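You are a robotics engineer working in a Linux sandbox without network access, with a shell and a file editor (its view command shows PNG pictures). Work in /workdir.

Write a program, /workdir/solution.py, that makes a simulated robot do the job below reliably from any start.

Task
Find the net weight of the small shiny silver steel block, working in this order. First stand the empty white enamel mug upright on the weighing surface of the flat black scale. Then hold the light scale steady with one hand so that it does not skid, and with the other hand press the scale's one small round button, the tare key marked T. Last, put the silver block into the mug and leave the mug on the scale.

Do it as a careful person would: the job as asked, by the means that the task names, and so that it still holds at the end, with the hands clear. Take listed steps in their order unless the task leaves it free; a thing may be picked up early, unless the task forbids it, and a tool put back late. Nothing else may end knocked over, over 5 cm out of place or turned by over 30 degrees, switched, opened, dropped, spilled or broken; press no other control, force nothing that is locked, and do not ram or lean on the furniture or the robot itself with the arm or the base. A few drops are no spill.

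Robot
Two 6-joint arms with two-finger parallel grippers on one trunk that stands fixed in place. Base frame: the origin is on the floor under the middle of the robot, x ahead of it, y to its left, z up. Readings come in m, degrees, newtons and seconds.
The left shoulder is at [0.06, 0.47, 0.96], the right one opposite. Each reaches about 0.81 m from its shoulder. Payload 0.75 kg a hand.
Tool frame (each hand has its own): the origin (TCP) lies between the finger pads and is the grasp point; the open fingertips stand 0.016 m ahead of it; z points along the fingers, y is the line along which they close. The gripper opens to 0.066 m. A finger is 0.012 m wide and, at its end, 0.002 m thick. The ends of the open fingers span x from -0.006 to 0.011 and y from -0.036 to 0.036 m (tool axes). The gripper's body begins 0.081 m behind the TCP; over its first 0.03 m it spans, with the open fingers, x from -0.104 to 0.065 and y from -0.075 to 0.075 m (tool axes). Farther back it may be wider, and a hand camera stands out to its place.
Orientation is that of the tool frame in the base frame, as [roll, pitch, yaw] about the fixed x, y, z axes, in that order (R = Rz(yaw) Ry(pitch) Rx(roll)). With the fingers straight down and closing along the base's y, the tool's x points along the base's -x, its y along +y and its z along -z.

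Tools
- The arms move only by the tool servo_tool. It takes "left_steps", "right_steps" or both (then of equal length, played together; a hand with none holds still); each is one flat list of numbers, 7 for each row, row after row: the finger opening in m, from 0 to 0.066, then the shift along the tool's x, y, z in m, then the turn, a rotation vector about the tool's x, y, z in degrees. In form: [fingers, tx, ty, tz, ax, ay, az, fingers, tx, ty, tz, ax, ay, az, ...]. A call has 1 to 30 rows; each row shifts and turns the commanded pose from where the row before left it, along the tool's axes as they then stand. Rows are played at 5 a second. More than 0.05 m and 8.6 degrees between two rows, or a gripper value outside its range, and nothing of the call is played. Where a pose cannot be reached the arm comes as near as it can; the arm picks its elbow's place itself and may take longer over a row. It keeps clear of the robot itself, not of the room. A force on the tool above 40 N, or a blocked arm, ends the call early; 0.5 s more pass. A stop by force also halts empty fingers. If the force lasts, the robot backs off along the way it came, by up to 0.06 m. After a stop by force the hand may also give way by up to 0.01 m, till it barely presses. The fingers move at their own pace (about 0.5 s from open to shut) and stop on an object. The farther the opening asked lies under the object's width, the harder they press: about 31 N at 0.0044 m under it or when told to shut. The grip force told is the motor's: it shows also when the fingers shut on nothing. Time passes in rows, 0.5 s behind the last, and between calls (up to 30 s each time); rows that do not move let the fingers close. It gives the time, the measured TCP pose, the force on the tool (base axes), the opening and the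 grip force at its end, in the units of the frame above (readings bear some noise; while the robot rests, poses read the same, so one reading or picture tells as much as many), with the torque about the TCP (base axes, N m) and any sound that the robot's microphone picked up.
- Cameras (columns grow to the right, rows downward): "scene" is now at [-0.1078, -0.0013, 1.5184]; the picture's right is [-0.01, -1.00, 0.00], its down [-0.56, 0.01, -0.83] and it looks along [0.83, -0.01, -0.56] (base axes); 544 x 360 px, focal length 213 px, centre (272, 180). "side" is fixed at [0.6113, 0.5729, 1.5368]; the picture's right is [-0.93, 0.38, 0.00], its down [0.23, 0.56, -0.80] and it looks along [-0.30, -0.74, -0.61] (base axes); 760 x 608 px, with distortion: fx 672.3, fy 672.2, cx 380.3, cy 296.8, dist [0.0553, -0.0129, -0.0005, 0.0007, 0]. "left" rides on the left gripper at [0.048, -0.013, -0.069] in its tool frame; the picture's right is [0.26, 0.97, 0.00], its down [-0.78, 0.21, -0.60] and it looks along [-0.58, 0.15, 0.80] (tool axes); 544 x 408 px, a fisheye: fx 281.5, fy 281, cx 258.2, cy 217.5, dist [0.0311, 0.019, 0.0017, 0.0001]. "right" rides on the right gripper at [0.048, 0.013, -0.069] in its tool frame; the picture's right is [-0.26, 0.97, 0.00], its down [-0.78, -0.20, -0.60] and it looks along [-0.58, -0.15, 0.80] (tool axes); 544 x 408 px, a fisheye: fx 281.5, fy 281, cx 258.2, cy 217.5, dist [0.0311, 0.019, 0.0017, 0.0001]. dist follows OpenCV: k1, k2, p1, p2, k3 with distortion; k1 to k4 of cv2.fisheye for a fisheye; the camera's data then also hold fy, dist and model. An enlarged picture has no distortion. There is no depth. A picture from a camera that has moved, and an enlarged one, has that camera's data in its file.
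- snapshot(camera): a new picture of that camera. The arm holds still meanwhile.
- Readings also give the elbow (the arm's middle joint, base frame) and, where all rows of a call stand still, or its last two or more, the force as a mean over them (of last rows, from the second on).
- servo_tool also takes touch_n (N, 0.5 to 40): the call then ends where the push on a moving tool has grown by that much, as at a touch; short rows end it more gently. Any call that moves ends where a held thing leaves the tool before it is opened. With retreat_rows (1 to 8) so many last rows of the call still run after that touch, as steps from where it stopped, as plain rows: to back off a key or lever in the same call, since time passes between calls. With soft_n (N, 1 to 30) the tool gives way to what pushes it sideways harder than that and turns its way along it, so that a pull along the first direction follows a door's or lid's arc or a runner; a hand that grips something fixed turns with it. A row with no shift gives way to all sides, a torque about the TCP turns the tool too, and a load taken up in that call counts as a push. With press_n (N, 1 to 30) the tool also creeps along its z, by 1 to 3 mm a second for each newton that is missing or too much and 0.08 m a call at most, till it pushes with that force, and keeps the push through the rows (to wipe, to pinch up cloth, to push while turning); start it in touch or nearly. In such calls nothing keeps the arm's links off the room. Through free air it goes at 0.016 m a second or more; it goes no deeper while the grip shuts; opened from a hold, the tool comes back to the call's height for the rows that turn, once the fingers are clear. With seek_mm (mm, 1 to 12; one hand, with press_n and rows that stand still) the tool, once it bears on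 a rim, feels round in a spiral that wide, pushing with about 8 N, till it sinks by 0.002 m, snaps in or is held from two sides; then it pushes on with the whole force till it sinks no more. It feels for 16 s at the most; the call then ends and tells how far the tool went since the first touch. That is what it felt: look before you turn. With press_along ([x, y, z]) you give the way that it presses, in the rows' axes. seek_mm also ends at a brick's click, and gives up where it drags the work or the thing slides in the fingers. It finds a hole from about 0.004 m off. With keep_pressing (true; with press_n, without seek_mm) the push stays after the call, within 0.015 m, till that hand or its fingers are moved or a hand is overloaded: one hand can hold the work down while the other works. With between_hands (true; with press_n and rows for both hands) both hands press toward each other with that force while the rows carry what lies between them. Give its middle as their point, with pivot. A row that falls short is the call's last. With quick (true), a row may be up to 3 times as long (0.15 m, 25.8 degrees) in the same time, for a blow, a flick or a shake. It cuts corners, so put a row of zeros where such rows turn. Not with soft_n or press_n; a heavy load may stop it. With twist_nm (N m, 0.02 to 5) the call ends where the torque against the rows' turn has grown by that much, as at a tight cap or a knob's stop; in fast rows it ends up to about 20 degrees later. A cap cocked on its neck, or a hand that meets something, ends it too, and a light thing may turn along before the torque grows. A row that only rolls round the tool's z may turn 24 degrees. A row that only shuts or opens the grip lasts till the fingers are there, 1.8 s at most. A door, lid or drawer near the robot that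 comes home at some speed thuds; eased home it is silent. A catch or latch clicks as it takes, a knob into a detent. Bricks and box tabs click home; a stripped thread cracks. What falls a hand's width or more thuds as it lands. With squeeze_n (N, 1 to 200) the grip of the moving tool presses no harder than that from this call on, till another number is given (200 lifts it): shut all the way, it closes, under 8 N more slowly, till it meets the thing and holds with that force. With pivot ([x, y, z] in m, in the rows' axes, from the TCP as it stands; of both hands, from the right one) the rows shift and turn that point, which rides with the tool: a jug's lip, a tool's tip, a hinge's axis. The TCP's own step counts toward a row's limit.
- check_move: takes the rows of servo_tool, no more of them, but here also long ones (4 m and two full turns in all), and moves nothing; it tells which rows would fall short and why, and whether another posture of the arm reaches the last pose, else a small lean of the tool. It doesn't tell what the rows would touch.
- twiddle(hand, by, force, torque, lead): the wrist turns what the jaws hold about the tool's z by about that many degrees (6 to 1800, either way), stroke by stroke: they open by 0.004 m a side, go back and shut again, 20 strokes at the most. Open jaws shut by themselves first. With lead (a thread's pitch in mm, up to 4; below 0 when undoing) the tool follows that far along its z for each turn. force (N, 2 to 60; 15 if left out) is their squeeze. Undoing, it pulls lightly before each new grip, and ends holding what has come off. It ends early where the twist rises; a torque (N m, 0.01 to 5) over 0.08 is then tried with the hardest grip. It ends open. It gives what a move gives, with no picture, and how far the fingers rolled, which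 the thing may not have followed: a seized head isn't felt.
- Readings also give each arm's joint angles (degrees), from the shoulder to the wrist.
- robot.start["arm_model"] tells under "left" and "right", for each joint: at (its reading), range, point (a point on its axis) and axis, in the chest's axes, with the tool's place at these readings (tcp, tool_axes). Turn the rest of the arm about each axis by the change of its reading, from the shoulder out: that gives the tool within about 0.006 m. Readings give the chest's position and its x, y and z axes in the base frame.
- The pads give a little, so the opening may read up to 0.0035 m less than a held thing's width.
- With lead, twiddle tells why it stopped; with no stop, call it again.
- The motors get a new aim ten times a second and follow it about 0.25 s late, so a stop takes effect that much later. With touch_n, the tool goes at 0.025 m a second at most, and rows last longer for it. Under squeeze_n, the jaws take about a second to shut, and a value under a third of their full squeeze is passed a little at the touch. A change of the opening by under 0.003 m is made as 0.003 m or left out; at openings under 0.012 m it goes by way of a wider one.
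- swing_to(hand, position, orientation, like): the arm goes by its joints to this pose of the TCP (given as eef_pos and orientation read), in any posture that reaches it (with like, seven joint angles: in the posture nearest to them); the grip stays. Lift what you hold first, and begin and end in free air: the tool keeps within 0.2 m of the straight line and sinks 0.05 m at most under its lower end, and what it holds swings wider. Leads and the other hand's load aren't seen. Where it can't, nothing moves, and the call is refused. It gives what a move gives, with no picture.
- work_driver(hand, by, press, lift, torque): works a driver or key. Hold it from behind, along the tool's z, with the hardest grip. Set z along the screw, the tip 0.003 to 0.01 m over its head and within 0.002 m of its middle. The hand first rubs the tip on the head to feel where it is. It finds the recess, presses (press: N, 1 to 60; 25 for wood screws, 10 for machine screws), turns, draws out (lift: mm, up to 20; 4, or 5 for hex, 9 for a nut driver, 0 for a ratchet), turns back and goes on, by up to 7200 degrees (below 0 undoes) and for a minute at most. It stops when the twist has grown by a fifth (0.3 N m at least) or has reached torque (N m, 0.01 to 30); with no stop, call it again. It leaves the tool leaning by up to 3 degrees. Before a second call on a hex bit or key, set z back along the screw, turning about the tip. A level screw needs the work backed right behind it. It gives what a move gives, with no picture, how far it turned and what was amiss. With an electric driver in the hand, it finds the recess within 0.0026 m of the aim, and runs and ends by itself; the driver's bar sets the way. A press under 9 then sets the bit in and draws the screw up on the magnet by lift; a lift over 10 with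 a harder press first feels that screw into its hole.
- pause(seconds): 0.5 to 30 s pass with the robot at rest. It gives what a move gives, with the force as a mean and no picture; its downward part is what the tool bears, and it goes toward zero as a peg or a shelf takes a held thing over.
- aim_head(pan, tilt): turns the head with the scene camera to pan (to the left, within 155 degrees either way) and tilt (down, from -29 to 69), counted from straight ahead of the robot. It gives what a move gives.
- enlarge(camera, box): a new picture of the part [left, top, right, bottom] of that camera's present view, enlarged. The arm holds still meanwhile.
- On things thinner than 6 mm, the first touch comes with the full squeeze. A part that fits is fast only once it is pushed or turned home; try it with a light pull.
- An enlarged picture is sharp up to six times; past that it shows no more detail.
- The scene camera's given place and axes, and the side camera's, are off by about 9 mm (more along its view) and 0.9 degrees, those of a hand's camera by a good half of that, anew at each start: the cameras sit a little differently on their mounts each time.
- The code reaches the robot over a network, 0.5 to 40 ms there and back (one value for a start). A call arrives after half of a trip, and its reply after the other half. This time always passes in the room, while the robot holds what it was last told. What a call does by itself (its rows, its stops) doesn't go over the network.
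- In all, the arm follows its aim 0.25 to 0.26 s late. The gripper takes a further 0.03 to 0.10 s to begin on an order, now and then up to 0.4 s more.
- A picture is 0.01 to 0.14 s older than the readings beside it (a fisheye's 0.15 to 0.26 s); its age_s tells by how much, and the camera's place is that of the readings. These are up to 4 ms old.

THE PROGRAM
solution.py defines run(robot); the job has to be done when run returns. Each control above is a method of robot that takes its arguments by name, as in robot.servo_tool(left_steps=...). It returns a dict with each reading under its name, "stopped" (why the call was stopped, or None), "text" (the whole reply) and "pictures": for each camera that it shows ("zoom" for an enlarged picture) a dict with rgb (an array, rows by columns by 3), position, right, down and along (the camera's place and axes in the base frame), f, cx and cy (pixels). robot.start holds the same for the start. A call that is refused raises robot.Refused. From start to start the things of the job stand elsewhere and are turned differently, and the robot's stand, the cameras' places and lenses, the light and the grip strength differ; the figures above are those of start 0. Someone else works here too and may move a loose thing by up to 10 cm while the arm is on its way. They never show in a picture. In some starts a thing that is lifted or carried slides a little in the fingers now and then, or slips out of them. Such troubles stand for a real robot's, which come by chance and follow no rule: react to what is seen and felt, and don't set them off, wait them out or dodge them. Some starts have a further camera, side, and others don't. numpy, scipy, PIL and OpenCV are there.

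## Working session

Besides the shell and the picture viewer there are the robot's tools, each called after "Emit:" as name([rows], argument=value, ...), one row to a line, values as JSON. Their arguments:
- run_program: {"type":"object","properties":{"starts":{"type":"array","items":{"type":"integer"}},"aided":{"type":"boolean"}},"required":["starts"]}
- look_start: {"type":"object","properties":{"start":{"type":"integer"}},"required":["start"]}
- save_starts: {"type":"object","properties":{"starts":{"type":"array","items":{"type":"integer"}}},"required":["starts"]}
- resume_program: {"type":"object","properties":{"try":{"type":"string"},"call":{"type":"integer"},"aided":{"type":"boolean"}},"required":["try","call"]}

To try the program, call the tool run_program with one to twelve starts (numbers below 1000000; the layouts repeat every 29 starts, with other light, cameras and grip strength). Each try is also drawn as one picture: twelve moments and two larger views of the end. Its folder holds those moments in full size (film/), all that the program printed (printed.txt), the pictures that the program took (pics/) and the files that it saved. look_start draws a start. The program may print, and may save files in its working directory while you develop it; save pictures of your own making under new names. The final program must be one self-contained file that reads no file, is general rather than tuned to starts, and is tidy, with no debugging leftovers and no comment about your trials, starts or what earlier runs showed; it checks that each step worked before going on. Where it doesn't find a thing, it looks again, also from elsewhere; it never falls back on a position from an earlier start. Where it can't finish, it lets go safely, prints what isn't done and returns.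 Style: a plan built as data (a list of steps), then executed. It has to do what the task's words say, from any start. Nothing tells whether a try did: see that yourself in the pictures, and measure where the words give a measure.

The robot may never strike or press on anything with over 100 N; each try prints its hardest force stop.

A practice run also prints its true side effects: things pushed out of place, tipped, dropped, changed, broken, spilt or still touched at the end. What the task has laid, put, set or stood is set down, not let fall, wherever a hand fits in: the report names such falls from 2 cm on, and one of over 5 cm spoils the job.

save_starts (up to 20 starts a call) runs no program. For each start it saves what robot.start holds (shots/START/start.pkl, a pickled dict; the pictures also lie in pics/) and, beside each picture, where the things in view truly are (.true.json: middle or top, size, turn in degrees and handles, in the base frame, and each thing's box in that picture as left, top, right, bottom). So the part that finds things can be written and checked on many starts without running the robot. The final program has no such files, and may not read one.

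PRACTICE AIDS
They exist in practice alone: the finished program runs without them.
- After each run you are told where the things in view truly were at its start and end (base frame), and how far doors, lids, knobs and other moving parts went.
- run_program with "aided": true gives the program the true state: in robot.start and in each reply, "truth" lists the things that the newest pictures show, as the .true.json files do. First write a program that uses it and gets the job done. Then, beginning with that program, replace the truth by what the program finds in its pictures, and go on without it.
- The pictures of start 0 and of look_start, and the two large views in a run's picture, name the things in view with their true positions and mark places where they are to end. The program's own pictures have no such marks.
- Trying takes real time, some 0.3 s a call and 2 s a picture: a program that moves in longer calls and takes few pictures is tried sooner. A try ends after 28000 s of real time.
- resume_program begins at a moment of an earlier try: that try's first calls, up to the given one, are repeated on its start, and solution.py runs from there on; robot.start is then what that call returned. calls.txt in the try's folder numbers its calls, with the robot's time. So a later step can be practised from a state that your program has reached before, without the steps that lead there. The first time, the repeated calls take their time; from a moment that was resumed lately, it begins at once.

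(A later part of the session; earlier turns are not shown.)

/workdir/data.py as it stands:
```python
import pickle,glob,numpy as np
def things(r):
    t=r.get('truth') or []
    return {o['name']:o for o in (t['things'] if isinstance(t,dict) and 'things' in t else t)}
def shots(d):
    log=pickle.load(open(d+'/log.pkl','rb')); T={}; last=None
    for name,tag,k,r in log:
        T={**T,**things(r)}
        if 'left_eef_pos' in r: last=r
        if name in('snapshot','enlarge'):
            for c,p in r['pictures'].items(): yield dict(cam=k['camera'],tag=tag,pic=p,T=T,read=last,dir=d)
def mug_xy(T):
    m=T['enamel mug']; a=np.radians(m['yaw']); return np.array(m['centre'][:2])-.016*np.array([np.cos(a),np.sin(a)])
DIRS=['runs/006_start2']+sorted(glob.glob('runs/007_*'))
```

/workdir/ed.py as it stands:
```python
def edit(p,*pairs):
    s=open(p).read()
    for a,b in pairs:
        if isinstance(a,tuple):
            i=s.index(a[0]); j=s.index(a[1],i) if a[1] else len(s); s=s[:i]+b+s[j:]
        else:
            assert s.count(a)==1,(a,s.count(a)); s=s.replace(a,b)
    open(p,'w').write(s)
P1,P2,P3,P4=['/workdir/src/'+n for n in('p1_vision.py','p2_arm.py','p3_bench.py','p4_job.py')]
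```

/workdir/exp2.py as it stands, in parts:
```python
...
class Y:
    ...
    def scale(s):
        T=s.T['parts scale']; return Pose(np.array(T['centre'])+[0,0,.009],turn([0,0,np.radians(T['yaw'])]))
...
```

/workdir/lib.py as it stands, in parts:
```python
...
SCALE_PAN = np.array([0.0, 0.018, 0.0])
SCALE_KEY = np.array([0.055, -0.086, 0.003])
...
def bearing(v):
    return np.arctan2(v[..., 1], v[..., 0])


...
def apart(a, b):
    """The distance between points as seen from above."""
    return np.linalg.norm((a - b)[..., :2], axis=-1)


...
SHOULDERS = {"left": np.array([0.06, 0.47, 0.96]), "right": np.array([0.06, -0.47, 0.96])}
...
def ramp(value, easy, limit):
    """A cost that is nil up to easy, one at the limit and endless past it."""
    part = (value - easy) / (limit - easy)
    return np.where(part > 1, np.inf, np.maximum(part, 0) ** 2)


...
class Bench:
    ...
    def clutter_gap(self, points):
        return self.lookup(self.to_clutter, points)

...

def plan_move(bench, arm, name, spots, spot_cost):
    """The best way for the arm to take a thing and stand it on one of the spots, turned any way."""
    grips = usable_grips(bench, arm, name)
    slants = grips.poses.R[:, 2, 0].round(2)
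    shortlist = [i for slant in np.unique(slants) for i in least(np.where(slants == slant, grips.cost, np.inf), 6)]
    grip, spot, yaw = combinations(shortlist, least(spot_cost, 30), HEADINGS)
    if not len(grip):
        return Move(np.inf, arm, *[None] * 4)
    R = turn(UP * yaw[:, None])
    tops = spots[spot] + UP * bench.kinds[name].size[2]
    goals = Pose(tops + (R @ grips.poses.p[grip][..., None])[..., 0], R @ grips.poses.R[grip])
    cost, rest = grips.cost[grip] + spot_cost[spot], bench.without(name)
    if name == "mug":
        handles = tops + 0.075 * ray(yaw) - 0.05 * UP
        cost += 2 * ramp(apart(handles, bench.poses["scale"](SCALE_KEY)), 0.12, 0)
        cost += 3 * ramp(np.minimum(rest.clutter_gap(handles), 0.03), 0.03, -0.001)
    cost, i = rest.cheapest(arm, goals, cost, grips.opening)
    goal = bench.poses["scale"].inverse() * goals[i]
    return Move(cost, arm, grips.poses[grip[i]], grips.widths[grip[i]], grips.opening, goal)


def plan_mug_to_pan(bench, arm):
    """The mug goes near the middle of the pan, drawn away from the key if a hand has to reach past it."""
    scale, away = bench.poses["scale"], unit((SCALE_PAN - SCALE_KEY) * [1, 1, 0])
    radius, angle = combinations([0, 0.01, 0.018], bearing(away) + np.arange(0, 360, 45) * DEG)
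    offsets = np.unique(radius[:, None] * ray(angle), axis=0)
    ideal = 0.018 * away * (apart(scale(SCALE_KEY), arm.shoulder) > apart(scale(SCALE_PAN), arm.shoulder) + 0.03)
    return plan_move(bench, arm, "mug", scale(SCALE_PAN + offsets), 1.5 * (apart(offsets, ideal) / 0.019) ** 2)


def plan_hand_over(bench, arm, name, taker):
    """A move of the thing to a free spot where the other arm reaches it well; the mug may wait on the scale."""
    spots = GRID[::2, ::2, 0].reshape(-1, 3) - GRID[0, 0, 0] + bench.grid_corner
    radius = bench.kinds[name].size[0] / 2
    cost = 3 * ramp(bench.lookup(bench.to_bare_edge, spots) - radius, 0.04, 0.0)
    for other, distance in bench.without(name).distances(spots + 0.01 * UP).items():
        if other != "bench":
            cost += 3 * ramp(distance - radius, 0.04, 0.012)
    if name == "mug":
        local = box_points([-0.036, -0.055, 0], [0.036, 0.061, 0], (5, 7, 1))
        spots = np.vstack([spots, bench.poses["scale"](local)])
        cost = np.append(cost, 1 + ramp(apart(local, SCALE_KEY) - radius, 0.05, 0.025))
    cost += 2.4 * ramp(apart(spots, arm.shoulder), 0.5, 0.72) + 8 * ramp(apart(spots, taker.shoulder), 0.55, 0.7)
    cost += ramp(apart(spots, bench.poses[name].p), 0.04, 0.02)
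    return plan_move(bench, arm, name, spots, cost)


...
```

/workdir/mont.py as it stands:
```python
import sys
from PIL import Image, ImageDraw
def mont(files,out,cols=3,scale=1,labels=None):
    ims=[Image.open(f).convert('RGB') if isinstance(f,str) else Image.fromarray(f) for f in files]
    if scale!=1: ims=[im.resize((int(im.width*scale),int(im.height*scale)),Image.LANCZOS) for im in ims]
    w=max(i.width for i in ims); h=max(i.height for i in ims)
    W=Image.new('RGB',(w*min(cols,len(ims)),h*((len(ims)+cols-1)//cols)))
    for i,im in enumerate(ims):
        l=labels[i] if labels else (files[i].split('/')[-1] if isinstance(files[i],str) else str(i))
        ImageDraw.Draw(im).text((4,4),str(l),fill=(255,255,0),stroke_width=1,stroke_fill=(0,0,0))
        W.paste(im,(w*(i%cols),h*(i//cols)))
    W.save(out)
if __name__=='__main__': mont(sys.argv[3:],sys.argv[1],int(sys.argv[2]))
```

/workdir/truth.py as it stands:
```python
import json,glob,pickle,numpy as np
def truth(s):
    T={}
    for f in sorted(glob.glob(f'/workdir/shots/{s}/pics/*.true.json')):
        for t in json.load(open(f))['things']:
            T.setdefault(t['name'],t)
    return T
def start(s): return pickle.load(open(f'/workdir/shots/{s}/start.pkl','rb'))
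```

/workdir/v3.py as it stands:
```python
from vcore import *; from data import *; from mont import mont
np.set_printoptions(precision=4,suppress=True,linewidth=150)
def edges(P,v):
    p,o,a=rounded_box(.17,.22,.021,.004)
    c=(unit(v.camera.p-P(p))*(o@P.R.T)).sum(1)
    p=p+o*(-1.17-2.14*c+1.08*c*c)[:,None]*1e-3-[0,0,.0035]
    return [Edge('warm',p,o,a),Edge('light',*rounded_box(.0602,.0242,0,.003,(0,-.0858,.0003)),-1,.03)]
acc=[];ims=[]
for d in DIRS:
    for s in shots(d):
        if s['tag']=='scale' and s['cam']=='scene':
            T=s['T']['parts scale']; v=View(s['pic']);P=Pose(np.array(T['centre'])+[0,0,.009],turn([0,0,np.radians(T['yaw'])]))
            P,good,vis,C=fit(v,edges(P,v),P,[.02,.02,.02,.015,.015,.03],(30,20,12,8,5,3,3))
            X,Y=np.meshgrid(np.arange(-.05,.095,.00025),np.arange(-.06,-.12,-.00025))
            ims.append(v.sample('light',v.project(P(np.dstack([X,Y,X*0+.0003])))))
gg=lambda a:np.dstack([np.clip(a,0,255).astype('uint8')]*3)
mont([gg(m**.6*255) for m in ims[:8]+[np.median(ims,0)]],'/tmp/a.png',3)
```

```bash
cd /workdir && python - <<'E'
from ed import *
edit(P3,
('''def plan_move(bench, arm, name, spots, spot_cost):
    """The best way for the arm to take a thing and stand it on one of the spots, turned any way."""''',
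'''def plan_move(bench, arm, name, spots, spot_cost, taker=None):
    """The best way for the arm to take a thing and stand it on one of the spots.

    The mug's handle is kept out of the way; the block is left oblique to its taker, who then has the most grips.
    """'''),
('''        cost += 3 * ramp(np.minimum(rest.clutter_gap(handles), 0.03), 0.03, -0.001)
''','''        cost += 3 * ramp(np.minimum(rest.clutter_gap(handles), 0.03), 0.03, -0.001)
    else:
        cost += 3 * np.cos(2 * (yaw - bearing(tops - taker.shoulder))) ** 2
'''),
('''    return plan_move(bench, arm, name, spots, cost)
''','''    return plan_move(bench, arm, name, spots, cost, taker)
'''),
('''    ideal = 0.018 * away * (apart(scale(SCALE_KEY), arm.shoulder) > apart(scale(SCALE_PAN), arm.shoulder) + 0.03)
''','''    to_key, to_pan = min((apart(scale(SCALE_KEY), at), apart(scale(SCALE_PAN), at)) for at in SHOULDERS.values())
    ideal = 0.018 * away * (to_key > to_pan + 0.03)
'''))
E
./mk final; cp lib.py /tmp/v3.py; cat > simall <<'E'
#!/bin/bash
# simall LIB N SEED_A SEED_B TAG
export OMP_NUM_THREADS=1 OPENBLAS_NUM_THREADS=1
python sim.py $1 $2 $3 > /tmp/$5a.txt 2>&1 &
python sim.py $1 $2 $4 > /tmp/$5b.txt 2>&1
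wait; cat /tmp/$5[ab].txt | wc -l; grep -hE '!|Error' /tmp/$5[ab].txt | sort -n
E
chmod +x simall
./simall /tmp/v3.py 8 0 5 v3
```

```text
1594 lib.py
Still running in the background as job /tmp/bash_jobs.1000/6ed366f3da0f (pid 12946).
```

```bash
cd /workdir && for s in 1035 1025 1024 1028 1033; do echo $s; ls runs/038_start$s/pics | grep png | sed 's/.png//; s/_left/l/; s/_right/r/; s/_zoom/z/' | tr '\n' ' '; echo; done
```

```text
1035
000l 000r 000_scene 000_side 004_scene 005z 010l 015l 020l 034z 047z 052r 058l 068r 069z 075z 080l 085l 090l 102z 115z 119r 129l 138r 139z 158l 159z 162l 163z 198z 199z 203l 208l 213z 218r 223l 232r 233z 252l 253z 256l 257z 278z 279z 284l 288l 293z 298l 302l 306l 307z 319l 332z 333z 337l 
1025
000l 000r 000_scene 000_side 004_scene 005z 010l 015l 016z 019l 020z 039z 044l 049l 054l 069z 083z 088r 094l 099l 100z 103l 104z 121r 122z 144z 145z 146z 151l 155l 160l 161z 174z 175z 180l 184l 189l 190z 197z 198z 202l 207l 212l 213z 224l 238z 239z 
1024
000l 000r 000_scene 000_side 005_scene 006z 011r 016r 021r 032z 049l 054l 059l 072z 087z 092r 102l 111r 112z 118z 123l 127l 132l 146z 159z 163r 173l 182r 183z 186r 187z 199l 200z 203l 204z 231z 232z 236l 242z 246l 251l 257l 258z 269l 283z 284z 288l 
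1028
000l 000r 000_scene 000_side 005_scene 006z 011r 016r 021r 035z 050z 055r 065l 075r 081z 086l 091l 095l 108z 121z 126r 135l 144r 145z 149r 150z 164l 165z 169l 170z 193z 194z 199l 204z 209r 213r 219r 220z 233r 249z 250z 254l 259l 
1033
000l 000r 000_scene 000_side 005_scene 006z 011r 016r 021r 033z 050l 055l 061z 066r 071r 076r 096z 101r 106r 111r 121z 137l 142l 146l 159z 170z 174r 183l 192r 193z 197r 198z 208l 209z 212l 213z 238z 239z 244l 249z 254r 258r 262r 263z 278z 283r 287r 293r 294z 305z 321l 326l 330l 331z 342l 355z 356z 
```

```bash
cd /workdir; wc -l /tmp/v3[ab].txt; a=runs/038_start1035/pics; python - <<E
from mont import mont
mont(['$a/'+n+'.png' for n in '047_zoom 058_left 075_zoom 115_zoom 158_left 162_left 163_zoom 198_zoom 199_zoom 203_left 208_left 213_zoom'.split()],'/tmp/b.png',4,0.8)
E
sed -n 128,185p runs/038_start1035/calls.txt | awk '{printf "%s:%s:%s ",$1,$2,substr($4,1,3)}'
```

```text
  132 /tmp/v3a.txt
  127 /tmp/v3b.txt
  259 total
128:177.1:ser 129:178.2:ser 130:182.2:ser 131:183.1:ser 132:184.1:pau 133:184.2:sna 134:184.3:enl 135:185.9:ser 136:186.9:pau 137:187.0:sna 138:187.2:enl 139:188.7:ser 140:189.7:ser 141:190.8:ser 142:191.8:ser 143:192.8:pau 144:193.9:ser 145:195.1:ser 146:196.2:ser 147:197.3:ser 148:198.5:ser 149:199.6:ser 150:200.7:ser 151:201.9:ser 152:203.0:ser 153:204.2:ser 154:205.3:ser 155:206.4:ser 156:207.6:ser 157:208.7:ser 158:209.8:ser 159:210.9:ser 160:211.9:pau 161:213.7:ser 162:214.6:ser 163:217.9:ser 164:218.7:swi 165:220.4:ser 166:221.6:ser 167:225.6:ser 168:226.3:swi 169:226.3:enl 170:227.0:enl 171:231.2:ser 172:232.4:ser 173:233.4:pau 174:233.4:sna 175:238.2:ser 176:239.2:ser 177:240.2:pau 178:240.3:sna 179:242.2:ser 180:242.9:ser 181:245.6:ser 182:246.4:swi 183:246.4:enl 184:251.3:ser 185:252.2:ser 
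```

View /tmp/b.png

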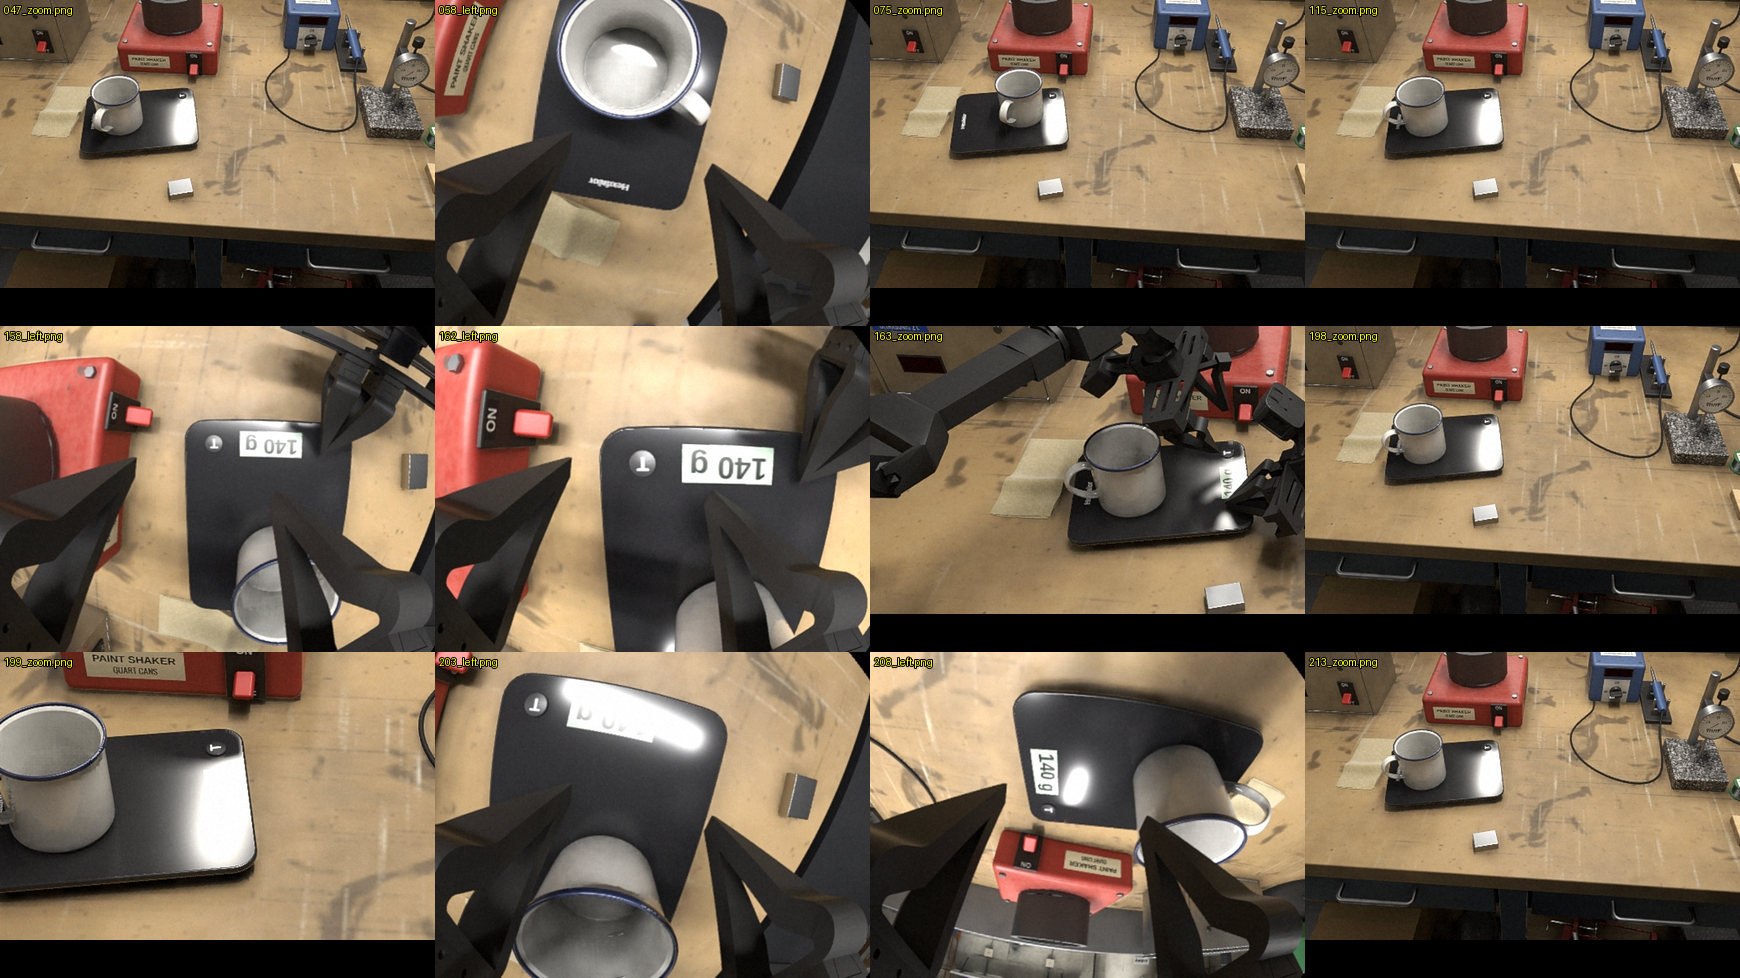

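```bash
cd /workdir; cmp lib.py solution.py && echo same; wc -l solution.py /tmp/v3a.txt /tmp/v3b.txt; cat /tmp/bash_jobs.1000/6ed366f3da0f/rc; grep -hE '!|Error' /tmp/v3[ab].txt | cut -c1-220; cmp lib.py /tmp/v3.py && echo v3same
```

```text
same
 1594 solution.py
  137 /tmp/v3a.txt
  131 /tmp/v3b.txt
 1862 total
18  rm4.2(t0) lm2.9(t37) T6 !place rb1.0(t37) lb5.7(t39)
5 scale by [15. 60.] push1.2 lm0.3(t12) !tare !tare !tare !tare !tare FAIL-tare
24 mug by [ 75. -40.] rm3.2(t29) lm4.7(t45) T3 rb1.9(t50) !place rb2.0(t38) !place rb1.2(t37) !place rb1.4(t37) !place rb1.1(t37) !place FAIL-block
24 block by [53. 41.] rm3.3(t22) lm4.8(t45) T3 !place !place !place !place !place FAIL-block
v3samecat: /tmp/bash_jobs.1000/6ed366f3da0f/rc: No such file or directory
```

```bash
cd /workdir; cat src/p3_bench.py
```

```text
# ------------------------------------------------------------------------------------------- bench

HOVER, MUG_HOVER = 0.045, 0.08
GRID_STEP = 0.01
GRID = BENCH_Z * UP + lattice(*(np.arange(*span, GRID_STEP) for span in ((0.2, 0.85), (-0.55, 0.6), (0, 0.3))))

Choice = namedtuple("Choice", "cost index")


def least(costs, count):
    """The indices of the least finite costs, that many at most."""
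    return np.argsort(costs)[:min(count, np.isfinite(costs).sum())]


class Bench:
    """What is known of the things on the bench, as the hand that last looked at the scale sees it."""

    def __init__(self):
        self.poses, self.kinds = {}, {"scale": SCALE, "mug": MUG}
        self.end_evidence = 0.0
        self.grid_corner = GRID[0, 0, 0]
        self.to_clutter = self.to_bare_edge = np.ones(GRID.shape[:3])

    @property
    def z(self):
        return self.poses["scale"].p[2] - SCALE_SIZE[2] if "scale" in self.poses else BENCH_Z

    def shift(self, by):
        self.poses = {name: pose.shifted(by) for name, pose in self.poses.items()}
        self.grid_corner = self.grid_corner + by

    def without(self, name):
        rest = copy(self)
        rest.poses = {other: pose for other, pose in self.poses.items() if other != name}
        return rest

    def on_scale(self, places):
        return (np.abs(self.poses["scale"].inverse()(places)[..., :2]) < SCALE_SIZE[:2] / 2).all(axis=-1)

    def ground(self, place):
        """The height of what a thing at this place stands on."""
        return self.z + SCALE_SIZE[2] * self.on_scale(place)

    def masked(self, view, *names):
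        """A copy of the view that leaves out these things."""
        view = view.copy()
        for name in self.poses.keys() & names:
            outline, height = self.kinds[name].edges[0], self.kinds[name].size[2]
            top = self.poses[name](outline.points + 0.004 * outline.outward)
            view.hide(np.vstack([top + 0.003 * UP, top - height * UP]))
            if name == "mug":
                view.hide(self.poses[name](box_points((0.04, -0.013, -0.07), (0.08, 0.013, -0.005))))
        return view

    def hide_overhang(self, view):
        """Leaves out the parts of the scale's outline that have no bare top beside them."""
        outline = SCALE.edges[0]
        beside = self.poses["scale"](outline.points + 0.008 * outline.outward)
        for point in beside[self.lookup(self.to_bare_edge, beside) == 0]:
            view.hide(point + 0.015 * CORNERS)

    def right_way_round(self, view, scale):
        """The scale's pose with the display at the end that this and all earlier pictures speak for."""
        ends = [scale, scale * level((0, 0, 0), np.pi)]
        if "scale" in self.poses and np.cos(scale.yaw - self.poses["scale"].yaw) < 0:
            ends.reverse()
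        total = self.end_evidence + display_evidence(view, ends[0]) - display_evidence(view, ends[1])
        self.end_evidence = abs(total)
        return ends[int(total < 0)]

    def map_clutter(self, view):
        """Takes as clutter whatever could stand, from the bench up, behind the bulky things in the view."""
        mark_bench(view)
        cells = GRID.reshape(len(GRID), -1, 3)
        bulky, bare = (view.at(name, cells).reshape(GRID.shape[:3]) > 0.5 for name in ("bulky", "bare"))
        standing = np.cumprod(bulky, axis=2).astype(bool)
        standing[-1, -1] = True
        self.grid_corner = GRID[0, 0, 0]
        self.to_clutter = GRID_STEP * distance_transform_edt(~standing)
        self.to_bare_edge = GRID_STEP * distance_transform_edt(bare[:, :, :1])

    def lookup(self, table, points):
        cells = np.moveaxis((points - self.grid_corner) / GRID_STEP, -1, 0)
        return map_coordinates(table, cells, order=1, mode="nearest")

    def clutter_gap(self, points):
        return self.lookup(self.to_clutter, points)

    def distances(self, points):
        """How far the points are from each of the things."""
        found = {"bench": points[..., 2] - self.z}
        for name, pose in self.poses.items():
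            local, size = pose.inverse()(points), self.kinds[name].size
            if name == "mug":
                found["mug"] = np.hypot(np.maximum(apart(local, 0) - MUG_OUTER, 0), np.maximum(local[..., 2], 0))
                found["handle"] = box_distance(local, (0.059, 0, -0.038), np.array([0.017, 0.009, 0.03]))
            else:
                found[name] = box_distance(local, -UP * size[2] / 2, size / 2)
        return found

    def blindness(self, cameras, target):
        """The cost of the mug standing between each camera and the target."""
        if target is None or "mug" not in self.poses or apart(self.poses["mug"].p, target) < MUG_OUTER:
            return 0
        return 5 * np.maximum(1 - self.distances(np.linspace(target, cameras, 12))["mug"].min(axis=0) / 0.03, 0)

    def crowding(self, arm, poses, opening, touched=(), other=None, doubt=0.0):
        """The cost of how near the arm comes to things, which may lie off by doubt, in the poses and on its way."""
        stages = (poses, backed_off(poses, HOVER), arm.within_reach(poses.shifted(0.09 * UP), EASY_REACH))
        fingers, rest = map(np.hstack, zip(*(arm.shape(stage, opening) for stage in stages)))
        cost = np.zeros(len(poses.p))
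        for points, comfort, exempt in ((fingers, 0.012, ("bench", *touched)), (rest, 0.025, ())):
            for name, distance in self.distances(points).items():
                if name not in exempt:
                    room = comfort / 2 if name == "bench" else comfort
                    cost += 5 * ramp(distance.min(axis=1) - doubt, room, room / 7)
            overlap = np.maximum(1 - self.clutter_gap(points) / (comfort + 0.015), 0) ** 2
            cost += 6 * overlap.max(axis=1) + 30 * overlap.mean(axis=1)
            if other is not None:
                gap = cKDTree(other).query(points, distance_upper_bound=0.08)[0].min(axis=1)
                cost += 4 * ramp(gap.clip(0, 1), 0.07, 0.025)
        return cost

    def cheapest(self, arm, poses, cost, opening, hover=HOVER, watch=None, **surroundings):
        """The pose with the least sum of the given cost, the arm's strain, its camera's blindness and its crowding."""
        cost = cost + arm.effort(poses, hover) + self.blindness(backed_off(poses, hover)(arm.mount.pose.p), watch)
        order = least(cost, len(cost))
        best = Choice(np.inf, 0)
        for first in range(0, len(order), 150):
            chunk = order[first:first + 150]
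            if cost[chunk[0]] >= best.cost:
                break
            total = cost[chunk] + self.crowding(arm, poses[chunk], opening, **surroundings)
            best = min(best, Choice(total.min(), chunk[total.argmin()]))
        return best


# ---------------------------------------------------------------------------------------- planning

HEADINGS = np.arange(0, 360, 10) * DEG
RELEASE_PLAY = 0.006
SLIM = 0.03  # stands for the opening of fingers that come down shut
LEANING_REACH = 0.75  # from the shoulder to the fingertips, as seen from above
MARGIN_SPOTS = box_points(SCALE_MARGIN - [0.012, 0.011, 0], SCALE_MARGIN + [0.012, 0.011, 0], (3, 3, 1))

# Grips are tool poses in the frame of the thing that they hold. A move's goal is a tool pose in the frame of
# the scale, or of the mug where the block goes into it. Holds, presses and pushes are in the scale's frame too.
Grips = namedtuple("Grips", "poses widths opening cost")
Move = namedtuple("Move", "cost arm grip width opening goal")
Tare = namedtuple("Tare", "cost holder hold pinched presser press")
Push = namedtuple("Push", "cost start way")


def plan_view(bench, arm, target, distance, shunned):
    """A pose from which the hand's camera sees the target steeply, and not as from the shunned places; or None."""
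    heading, pitch, slant, farther = combinations(HEADINGS[::2], np.arange(-20, 61, 10) * DEG,
                                                  np.array([15, 22, 29]) * DEG, [1, 1.25, 1.6, 2.1])
    sight = np.column_stack([-np.sin(slant), 0 * slant, np.cos(slant)])
    poses = anchored(attitude(heading, pitch), arm.mount.pose.p + sight * distance * farther[:, None], target)
    sides = unit(poses(arm.mount.pose.p) - target)
    cost = 8 * ramp(angle_between(sides, UP), 0, 75 * DEG) + 1.5 * (farther - 1)
    cost += ramp(poses.p[:, 2], target[2] + 0.08, target[2] + 0.04)
    for place in shunned:
        cost += 12 * np.maximum(1 - angle_between(sides, unit(place - target)) / (40 * DEG), 0)
    choice = bench.cheapest(arm, poses, cost, WIDE, hover=0, watch=target, doubt=0.02)
    return poses[choice.index] if choice.cost < np.inf else None


def rim_grips():
    """Pinches of the mug's wall, with the part of the fingers below the rim centred on the tangent."""
    heading, pitch, side = combinations(HEADINGS, np.array([-24, -12, 0, 12, 22, 30, 37, 45]) * DEG, [1, -1])
    R = attitude(heading, pitch)
    tips = 0.04 * side[:, None] * R[..., 1] + (0.0215 * np.tan(pitch) - 0.002)[:, None] * ray(heading) - 0.022 * UP
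    cost = (pitch / (30 * DEG)) ** 2 + 2 * ramp(pitch, 37 * DEG, 46 * DEG)
    return Grips(anchored(R, TIP, tips), np.full(len(R), 0.006), 0.044, cost)


def block_grips(size):
    """Grips across the block; slanted ones let it hang lower than the fingers later on."""
    quarter, pitch = combinations(np.arange(4), np.array([-40, -25, 0, 25, 38, 50]) * DEG)
    heading, slant = quarter * np.pi / 2, np.sin(pitch)
    tips = -0.004 * slant[:, None] * ray(heading) + (0.005 * np.abs(slant) - 0.012)[:, None] * UP
    widths, opening = size[1 - quarter % 2], min(size[1] + 0.028, WIDE)
    return Grips(anchored(attitude(heading, pitch), TIP, tips), widths, opening, 60 * (widths - size[1]))


def usable_grips(bench, arm, name):
    """The grips by which the arm can take a thing, with all that they cost."""
    grips = rim_grips() if name == "mug" else block_grips(bench.kinds[name].size)
    poses = bench.poses[name] * grips.poses
    cost = grips.cost + arm.effort(poses, HOVER)
    usable = np.isfinite(cost)
    if usable.any():
        touched = [name, "scale"] if bench.on_scale(bench.poses[name].p) else [name]
        cost[usable] += bench.crowding(arm, poses[usable], grips.opening, touched)
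    usable = np.isfinite(cost)
    return Grips(grips.poses[usable], grips.widths[usable], grips.opening, cost[usable])


def plan_move(bench, arm, name, spots, spot_cost, taker=None):
    """The best way for the arm to take a thing and stand it on one of the spots.

    The mug's handle is kept out of the way; the block is left oblique to its taker, who then has the most grips.
    """
    grips = usable_grips(bench, arm, name)
    slants = grips.poses.R[:, 2, 0].round(2)
    shortlist = [i for slant in np.unique(slants) for i in least(np.where(slants == slant, grips.cost, np.inf), 6)]
    grip, spot, yaw = combinations(shortlist, least(spot_cost, 30), HEADINGS)
    if not len(grip):
        return Move(np.inf, arm, *[None] * 4)
    R = turn(UP * yaw[:, None])
    tops = spots[spot] + UP * bench.kinds[name].size[2]
    goals = Pose(tops + (R @ grips.poses.p[grip][..., None])[..., 0], R @ grips.poses.R[grip])
    cost, rest = grips.cost[grip] + spot_cost[spot], bench.without(name)
    if name == "mug":
        handles = tops + 0.075 * ray(yaw) - 0.05 * UP
        cost += 2 * ramp(apart(handles, bench.poses["scale"](SCALE_KEY)), 0.12, 0)
        cost += 3 * ramp(np.minimum(rest.clutter_gap(handles), 0.03), 0.03, -0.001)
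    else:
        cost += 3 * np.cos(2 * (yaw - bearing(tops - taker.shoulder))) ** 2
    cost, i = rest.cheapest(arm, goals, cost, grips.opening)
    goal = bench.poses["scale"].inverse() * goals[i]
    return Move(cost, arm, grips.poses[grip[i]], grips.widths[grip[i]], grips.opening, goal)


def plan_mug_to_pan(bench, arm):
    """The mug goes near the middle of the pan, drawn away from the key if a hand has to reach past it."""
    scale, away = bench.poses["scale"], unit((SCALE_PAN - SCALE_KEY) * [1, 1, 0])
    radius, angle = combinations([0, 0.01, 0.018], bearing(away) + np.arange(0, 360, 45) * DEG)
    offsets = np.unique(radius[:, None] * ray(angle), axis=0)
    to_key, to_pan = min((apart(scale(SCALE_KEY), at), apart(scale(SCALE_PAN), at)) for at in SHOULDERS.values())
    ideal = 0.018 * away * (to_key > to_pan + 0.03)
    return plan_move(bench, arm, "mug", scale(SCALE_PAN + offsets), 1.5 * (apart(offsets, ideal) / 0.019) ** 2)


def plan_hand_over(bench, arm, name, taker):
    """A move of the thing to a free spot where the other arm reaches it well; the mug may wait on the scale."""
    spots = GRID[::2, ::2, 0].reshape(-1, 3) - GRID[0, 0, 0] + bench.grid_corner
    radius = bench.kinds[name].size[0] / 2
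    cost = 3 * ramp(bench.lookup(bench.to_bare_edge, spots) - radius, 0.04, 0.0)
    for other, distance in bench.without(name).distances(spots + 0.01 * UP).items():
        if other != "bench":
            cost += 3 * ramp(distance - radius, 0.04, 0.012)
    if name == "mug":
        local = box_points([-0.036, -0.055, 0], [0.036, 0.061, 0], (5, 7, 1))
        spots = np.vstack([spots, bench.poses["scale"](local)])
        cost = np.append(cost, 1 + ramp(apart(local, SCALE_KEY) - radius, 0.05, 0.025))
    cost += 2.4 * ramp(apart(spots, arm.shoulder), 0.5, 0.72) + 8 * ramp(apart(spots, taker.shoulder), 0.55, 0.7)
    cost += ramp(apart(spots, bench.poses[name].p), 0.04, 0.02)
    return plan_move(bench, arm, name, spots, cost, taker)


def lowest_fit(grip, width, size, pitch):
    """The tool's place, from the middle of the rim, that brings a held block lowest into the mug at heading nil."""
    R = attitude(0.0, pitch)
    fingers = finger_points(width + RELEASE_PLAY, 50).reshape(-1, 3) @ R.T
    block = grip.inverse()(box_points(-size / [2, 2, 1], size * [0.5, 0.5, 0])) @ R.T
    way_out = backed_off(Pose(R=R), 1).p
    for rim in np.arange(block[:, 2].min() + MUG_DEPTH - 0.004, block[:, 2].mean(), -0.002):
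        inside = np.vstack([fingers[fingers[:, 2] < rim], block])
        entering = inside + np.maximum(rim - inside[:, 2:], 0) * way_out / way_out[2]
        middle, radius = cv2.minEnclosingCircle(np.vstack([inside, entering])[:, :2].astype(np.float32))
        if radius < MUG_INNER - 0.0015:
            return -np.array([*middle, rim]), MUG_DEPTH - rim + block[:, 2].mean() - BLOCK_SIZES[0][2] / 2
    return 0 * UP, np.inf


def plan_block_to_mug(bench, arm):
    """The grip on the block and the pose in the mug that leave it the least way to fall."""
    grips, pitches = usable_grips(bench, arm, "block"), np.arange(-32, 41, 8) * DEG
    if not len(grips.cost):
        return Move(np.inf, arm, *[None] * 4)
    fits = [lowest_fit(grip, width, bench.kinds["block"].size, pitch)
            for grip, width in zip(grips.poses, grips.widths) for pitch in pitches]
    grip, pitch, heading = combinations(np.arange(len(grips.cost)), pitches, HEADINGS)
    places, falls = (np.repeat(values, len(HEADINGS), axis=0) for values in zip(*fits))
    places = (turn(UP * heading[:, None]) @ places[..., None])[..., 0]
    goals = Pose(bench.poses["mug"].p + places, attitude(heading, pitch))
    cost = grips.cost[grip] + 6 * ramp(falls, 0.015, 0.052)
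    cost, i = bench.without("block").cheapest(arm, goals, cost, 0.03, hover=MUG_HOVER, touched=["mug"])
    goal = bench.poses["mug"].inverse() * goals[i]
    return Move(cost, arm, grips.poses[grip[i]], grips.widths[grip[i]], grips.opening, goal)


def fingertip_poses(points, banks):
    """Poses with the lowest edge of the shut fingers at each of the points, and the cost of their lean."""
    pitches = np.array([-30, -20, -10, 0, 10, 20, 30, 38, 45, 51, 56, 60]) * DEG
    point, heading, pitch, bank = combinations(np.arange(len(points)), HEADINGS, pitches, banks)
    R = attitude(heading, pitch, bank)
    edges = TIP + np.clip(pitch / (10 * DEG), -1, 1)[:, None] * [0.005, 0, 0]
    return anchored(R, edges, points[point]), 3 * ramp(angle_between(R[..., 2], -UP), 0, 62 * DEG), points[point]


def margin_holds():
    """Fingertips pressed on the margin beside the display, where nothing is weighed, grouped by their lean."""
    poses, cost, points = fingertip_poses(MARGIN_SPOTS, [0])
    cost += ramp(apart(points, SCALE_MARGIN), 0, 0.017)
    sector = np.round(bearing(poses.R[..., 2]) / (45 * DEG)) % 8
    return [(poses[sector == k], cost[sector == k], False) for k in range(8)]


def corner_holds():
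    """Pinches across each corner of the scale's plate; they are less firm, but do not weigh on it either."""
    skew, pitch = combinations(np.arange(-20, 21, 5) * DEG, np.arange(0, 57, 8) * DEG)
    cut = ray(45 * DEG - skew)
    d = (0.011 - 0.01 * np.sin(pitch)) / (np.cos(pitch) + 0.379 * np.sin(pitch))
    touch = np.column_stack([-0.0014 - 0.379 * d, 0 * d, TIP[2] - d])
    cost = 5 + 2 * (skew / (20 * DEG)) ** 2 + (pitch / (50 * DEG)) ** 2
    return [(anchored(attitude(bearing(-signs * cut[:, [1, 0, 2]]), pitch), touch,
                      signs * (SCALE_SIZE / 2 - 0.001 - 0.0235 * cut) - 0.002 * UP), cost, True) for signs in CORNERS]


def plan_tare(bench, holder, presser):
    """The best way for one hand to hold the scale and for the other to get at the key."""
    scale = bench.poses["scale"]
    at_key = {"watch": scale(SCALE_KEY), "touched": ["scale"]}
    presses, press_cost, _ = fingertip_poses(SCALE_KEY[None], np.arange(-30, 31, 15) * DEG)
    alone = bench.cheapest(presser, scale * presses, press_cost, SLIM, **at_key).cost
    best = Tare(np.inf, holder, None, False, presser, None)
    for holds, cost, pinched in margin_holds() + corner_holds():
        opening = WIDE if pinched else SLIM
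        if cost.min() + alone < best.cost:
            hold = bench.cheapest(holder, scale * holds, cost, opening, touched=["scale"])
            if hold.cost + alone < best.cost:
                other = np.vstack(holder.shape(scale * holds[hold.index], opening))
                press = bench.cheapest(presser, scale * presses, press_cost, SLIM, other=other, **at_key)
                total = hold.cost + press.cost
                if total < best.cost:
                    best = Tare(total, holder, holds[hold.index], pinched, presser, presses[press.index])
    return best


def way_into_reach(bench, arm):
    """The way from the nearest place where the arm could hold or press the scale to the end of its reach."""
    places = bench.poses["scale"](np.vstack([SCALE_KEY, MARGIN_SPOTS, CORNERS * (SCALE_SIZE / 2 - 0.015)]))
    nearest = places[apart(places, arm.shoulder).argmin()]
    return apart(nearest, arm.shoulder) - LEANING_REACH, ray(bearing(arm.shoulder - nearest))


def plan_push(bench, arm, taker):
    """A short push on the middle of one of the scale's sides that brings it within the taker's reach."""
    scale, (lack, direction) = bench.poses["scale"], way_into_reach(bench, taker)
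    rest, best = bench.without("scale"), Push(np.inf, None, None)
    for inward in ray(np.arange(4) * 90 * DEG):
        gain = direction @ scale.R @ inward
        if gain > 0.5:
            way = inward * np.clip(lack / gain + 0.015, 0.01, 0.04)
            outline = scale(SCALE.edges[0].points + way - 0.005 * UP)
            room = min(distance.min() for distance in rest.distances(outline).values())
            poses, cost, _ = fingertip_poses((-inward * (SCALE_SIZE / 2 + 0.022) - 0.012 * UP)[None], [0])
            cost += 10 * (1 - gain) + 5 * ramp(room, 0.008, 0) + 5 * ramp(rest.clutter_gap(outline).min(), 0.01, -0.005)
            choice = bench.cheapest(arm, scale * poses, cost, 0.0)
            if choice.cost < best.cost:
                start = poses[choice.index]
                gap = bench.distances((scale * start)(finger_points(0.0, 40).reshape(-1, 3)))["scale"].min()
                best = Push(choice.cost, start, way + gap * inward)
    return best
```

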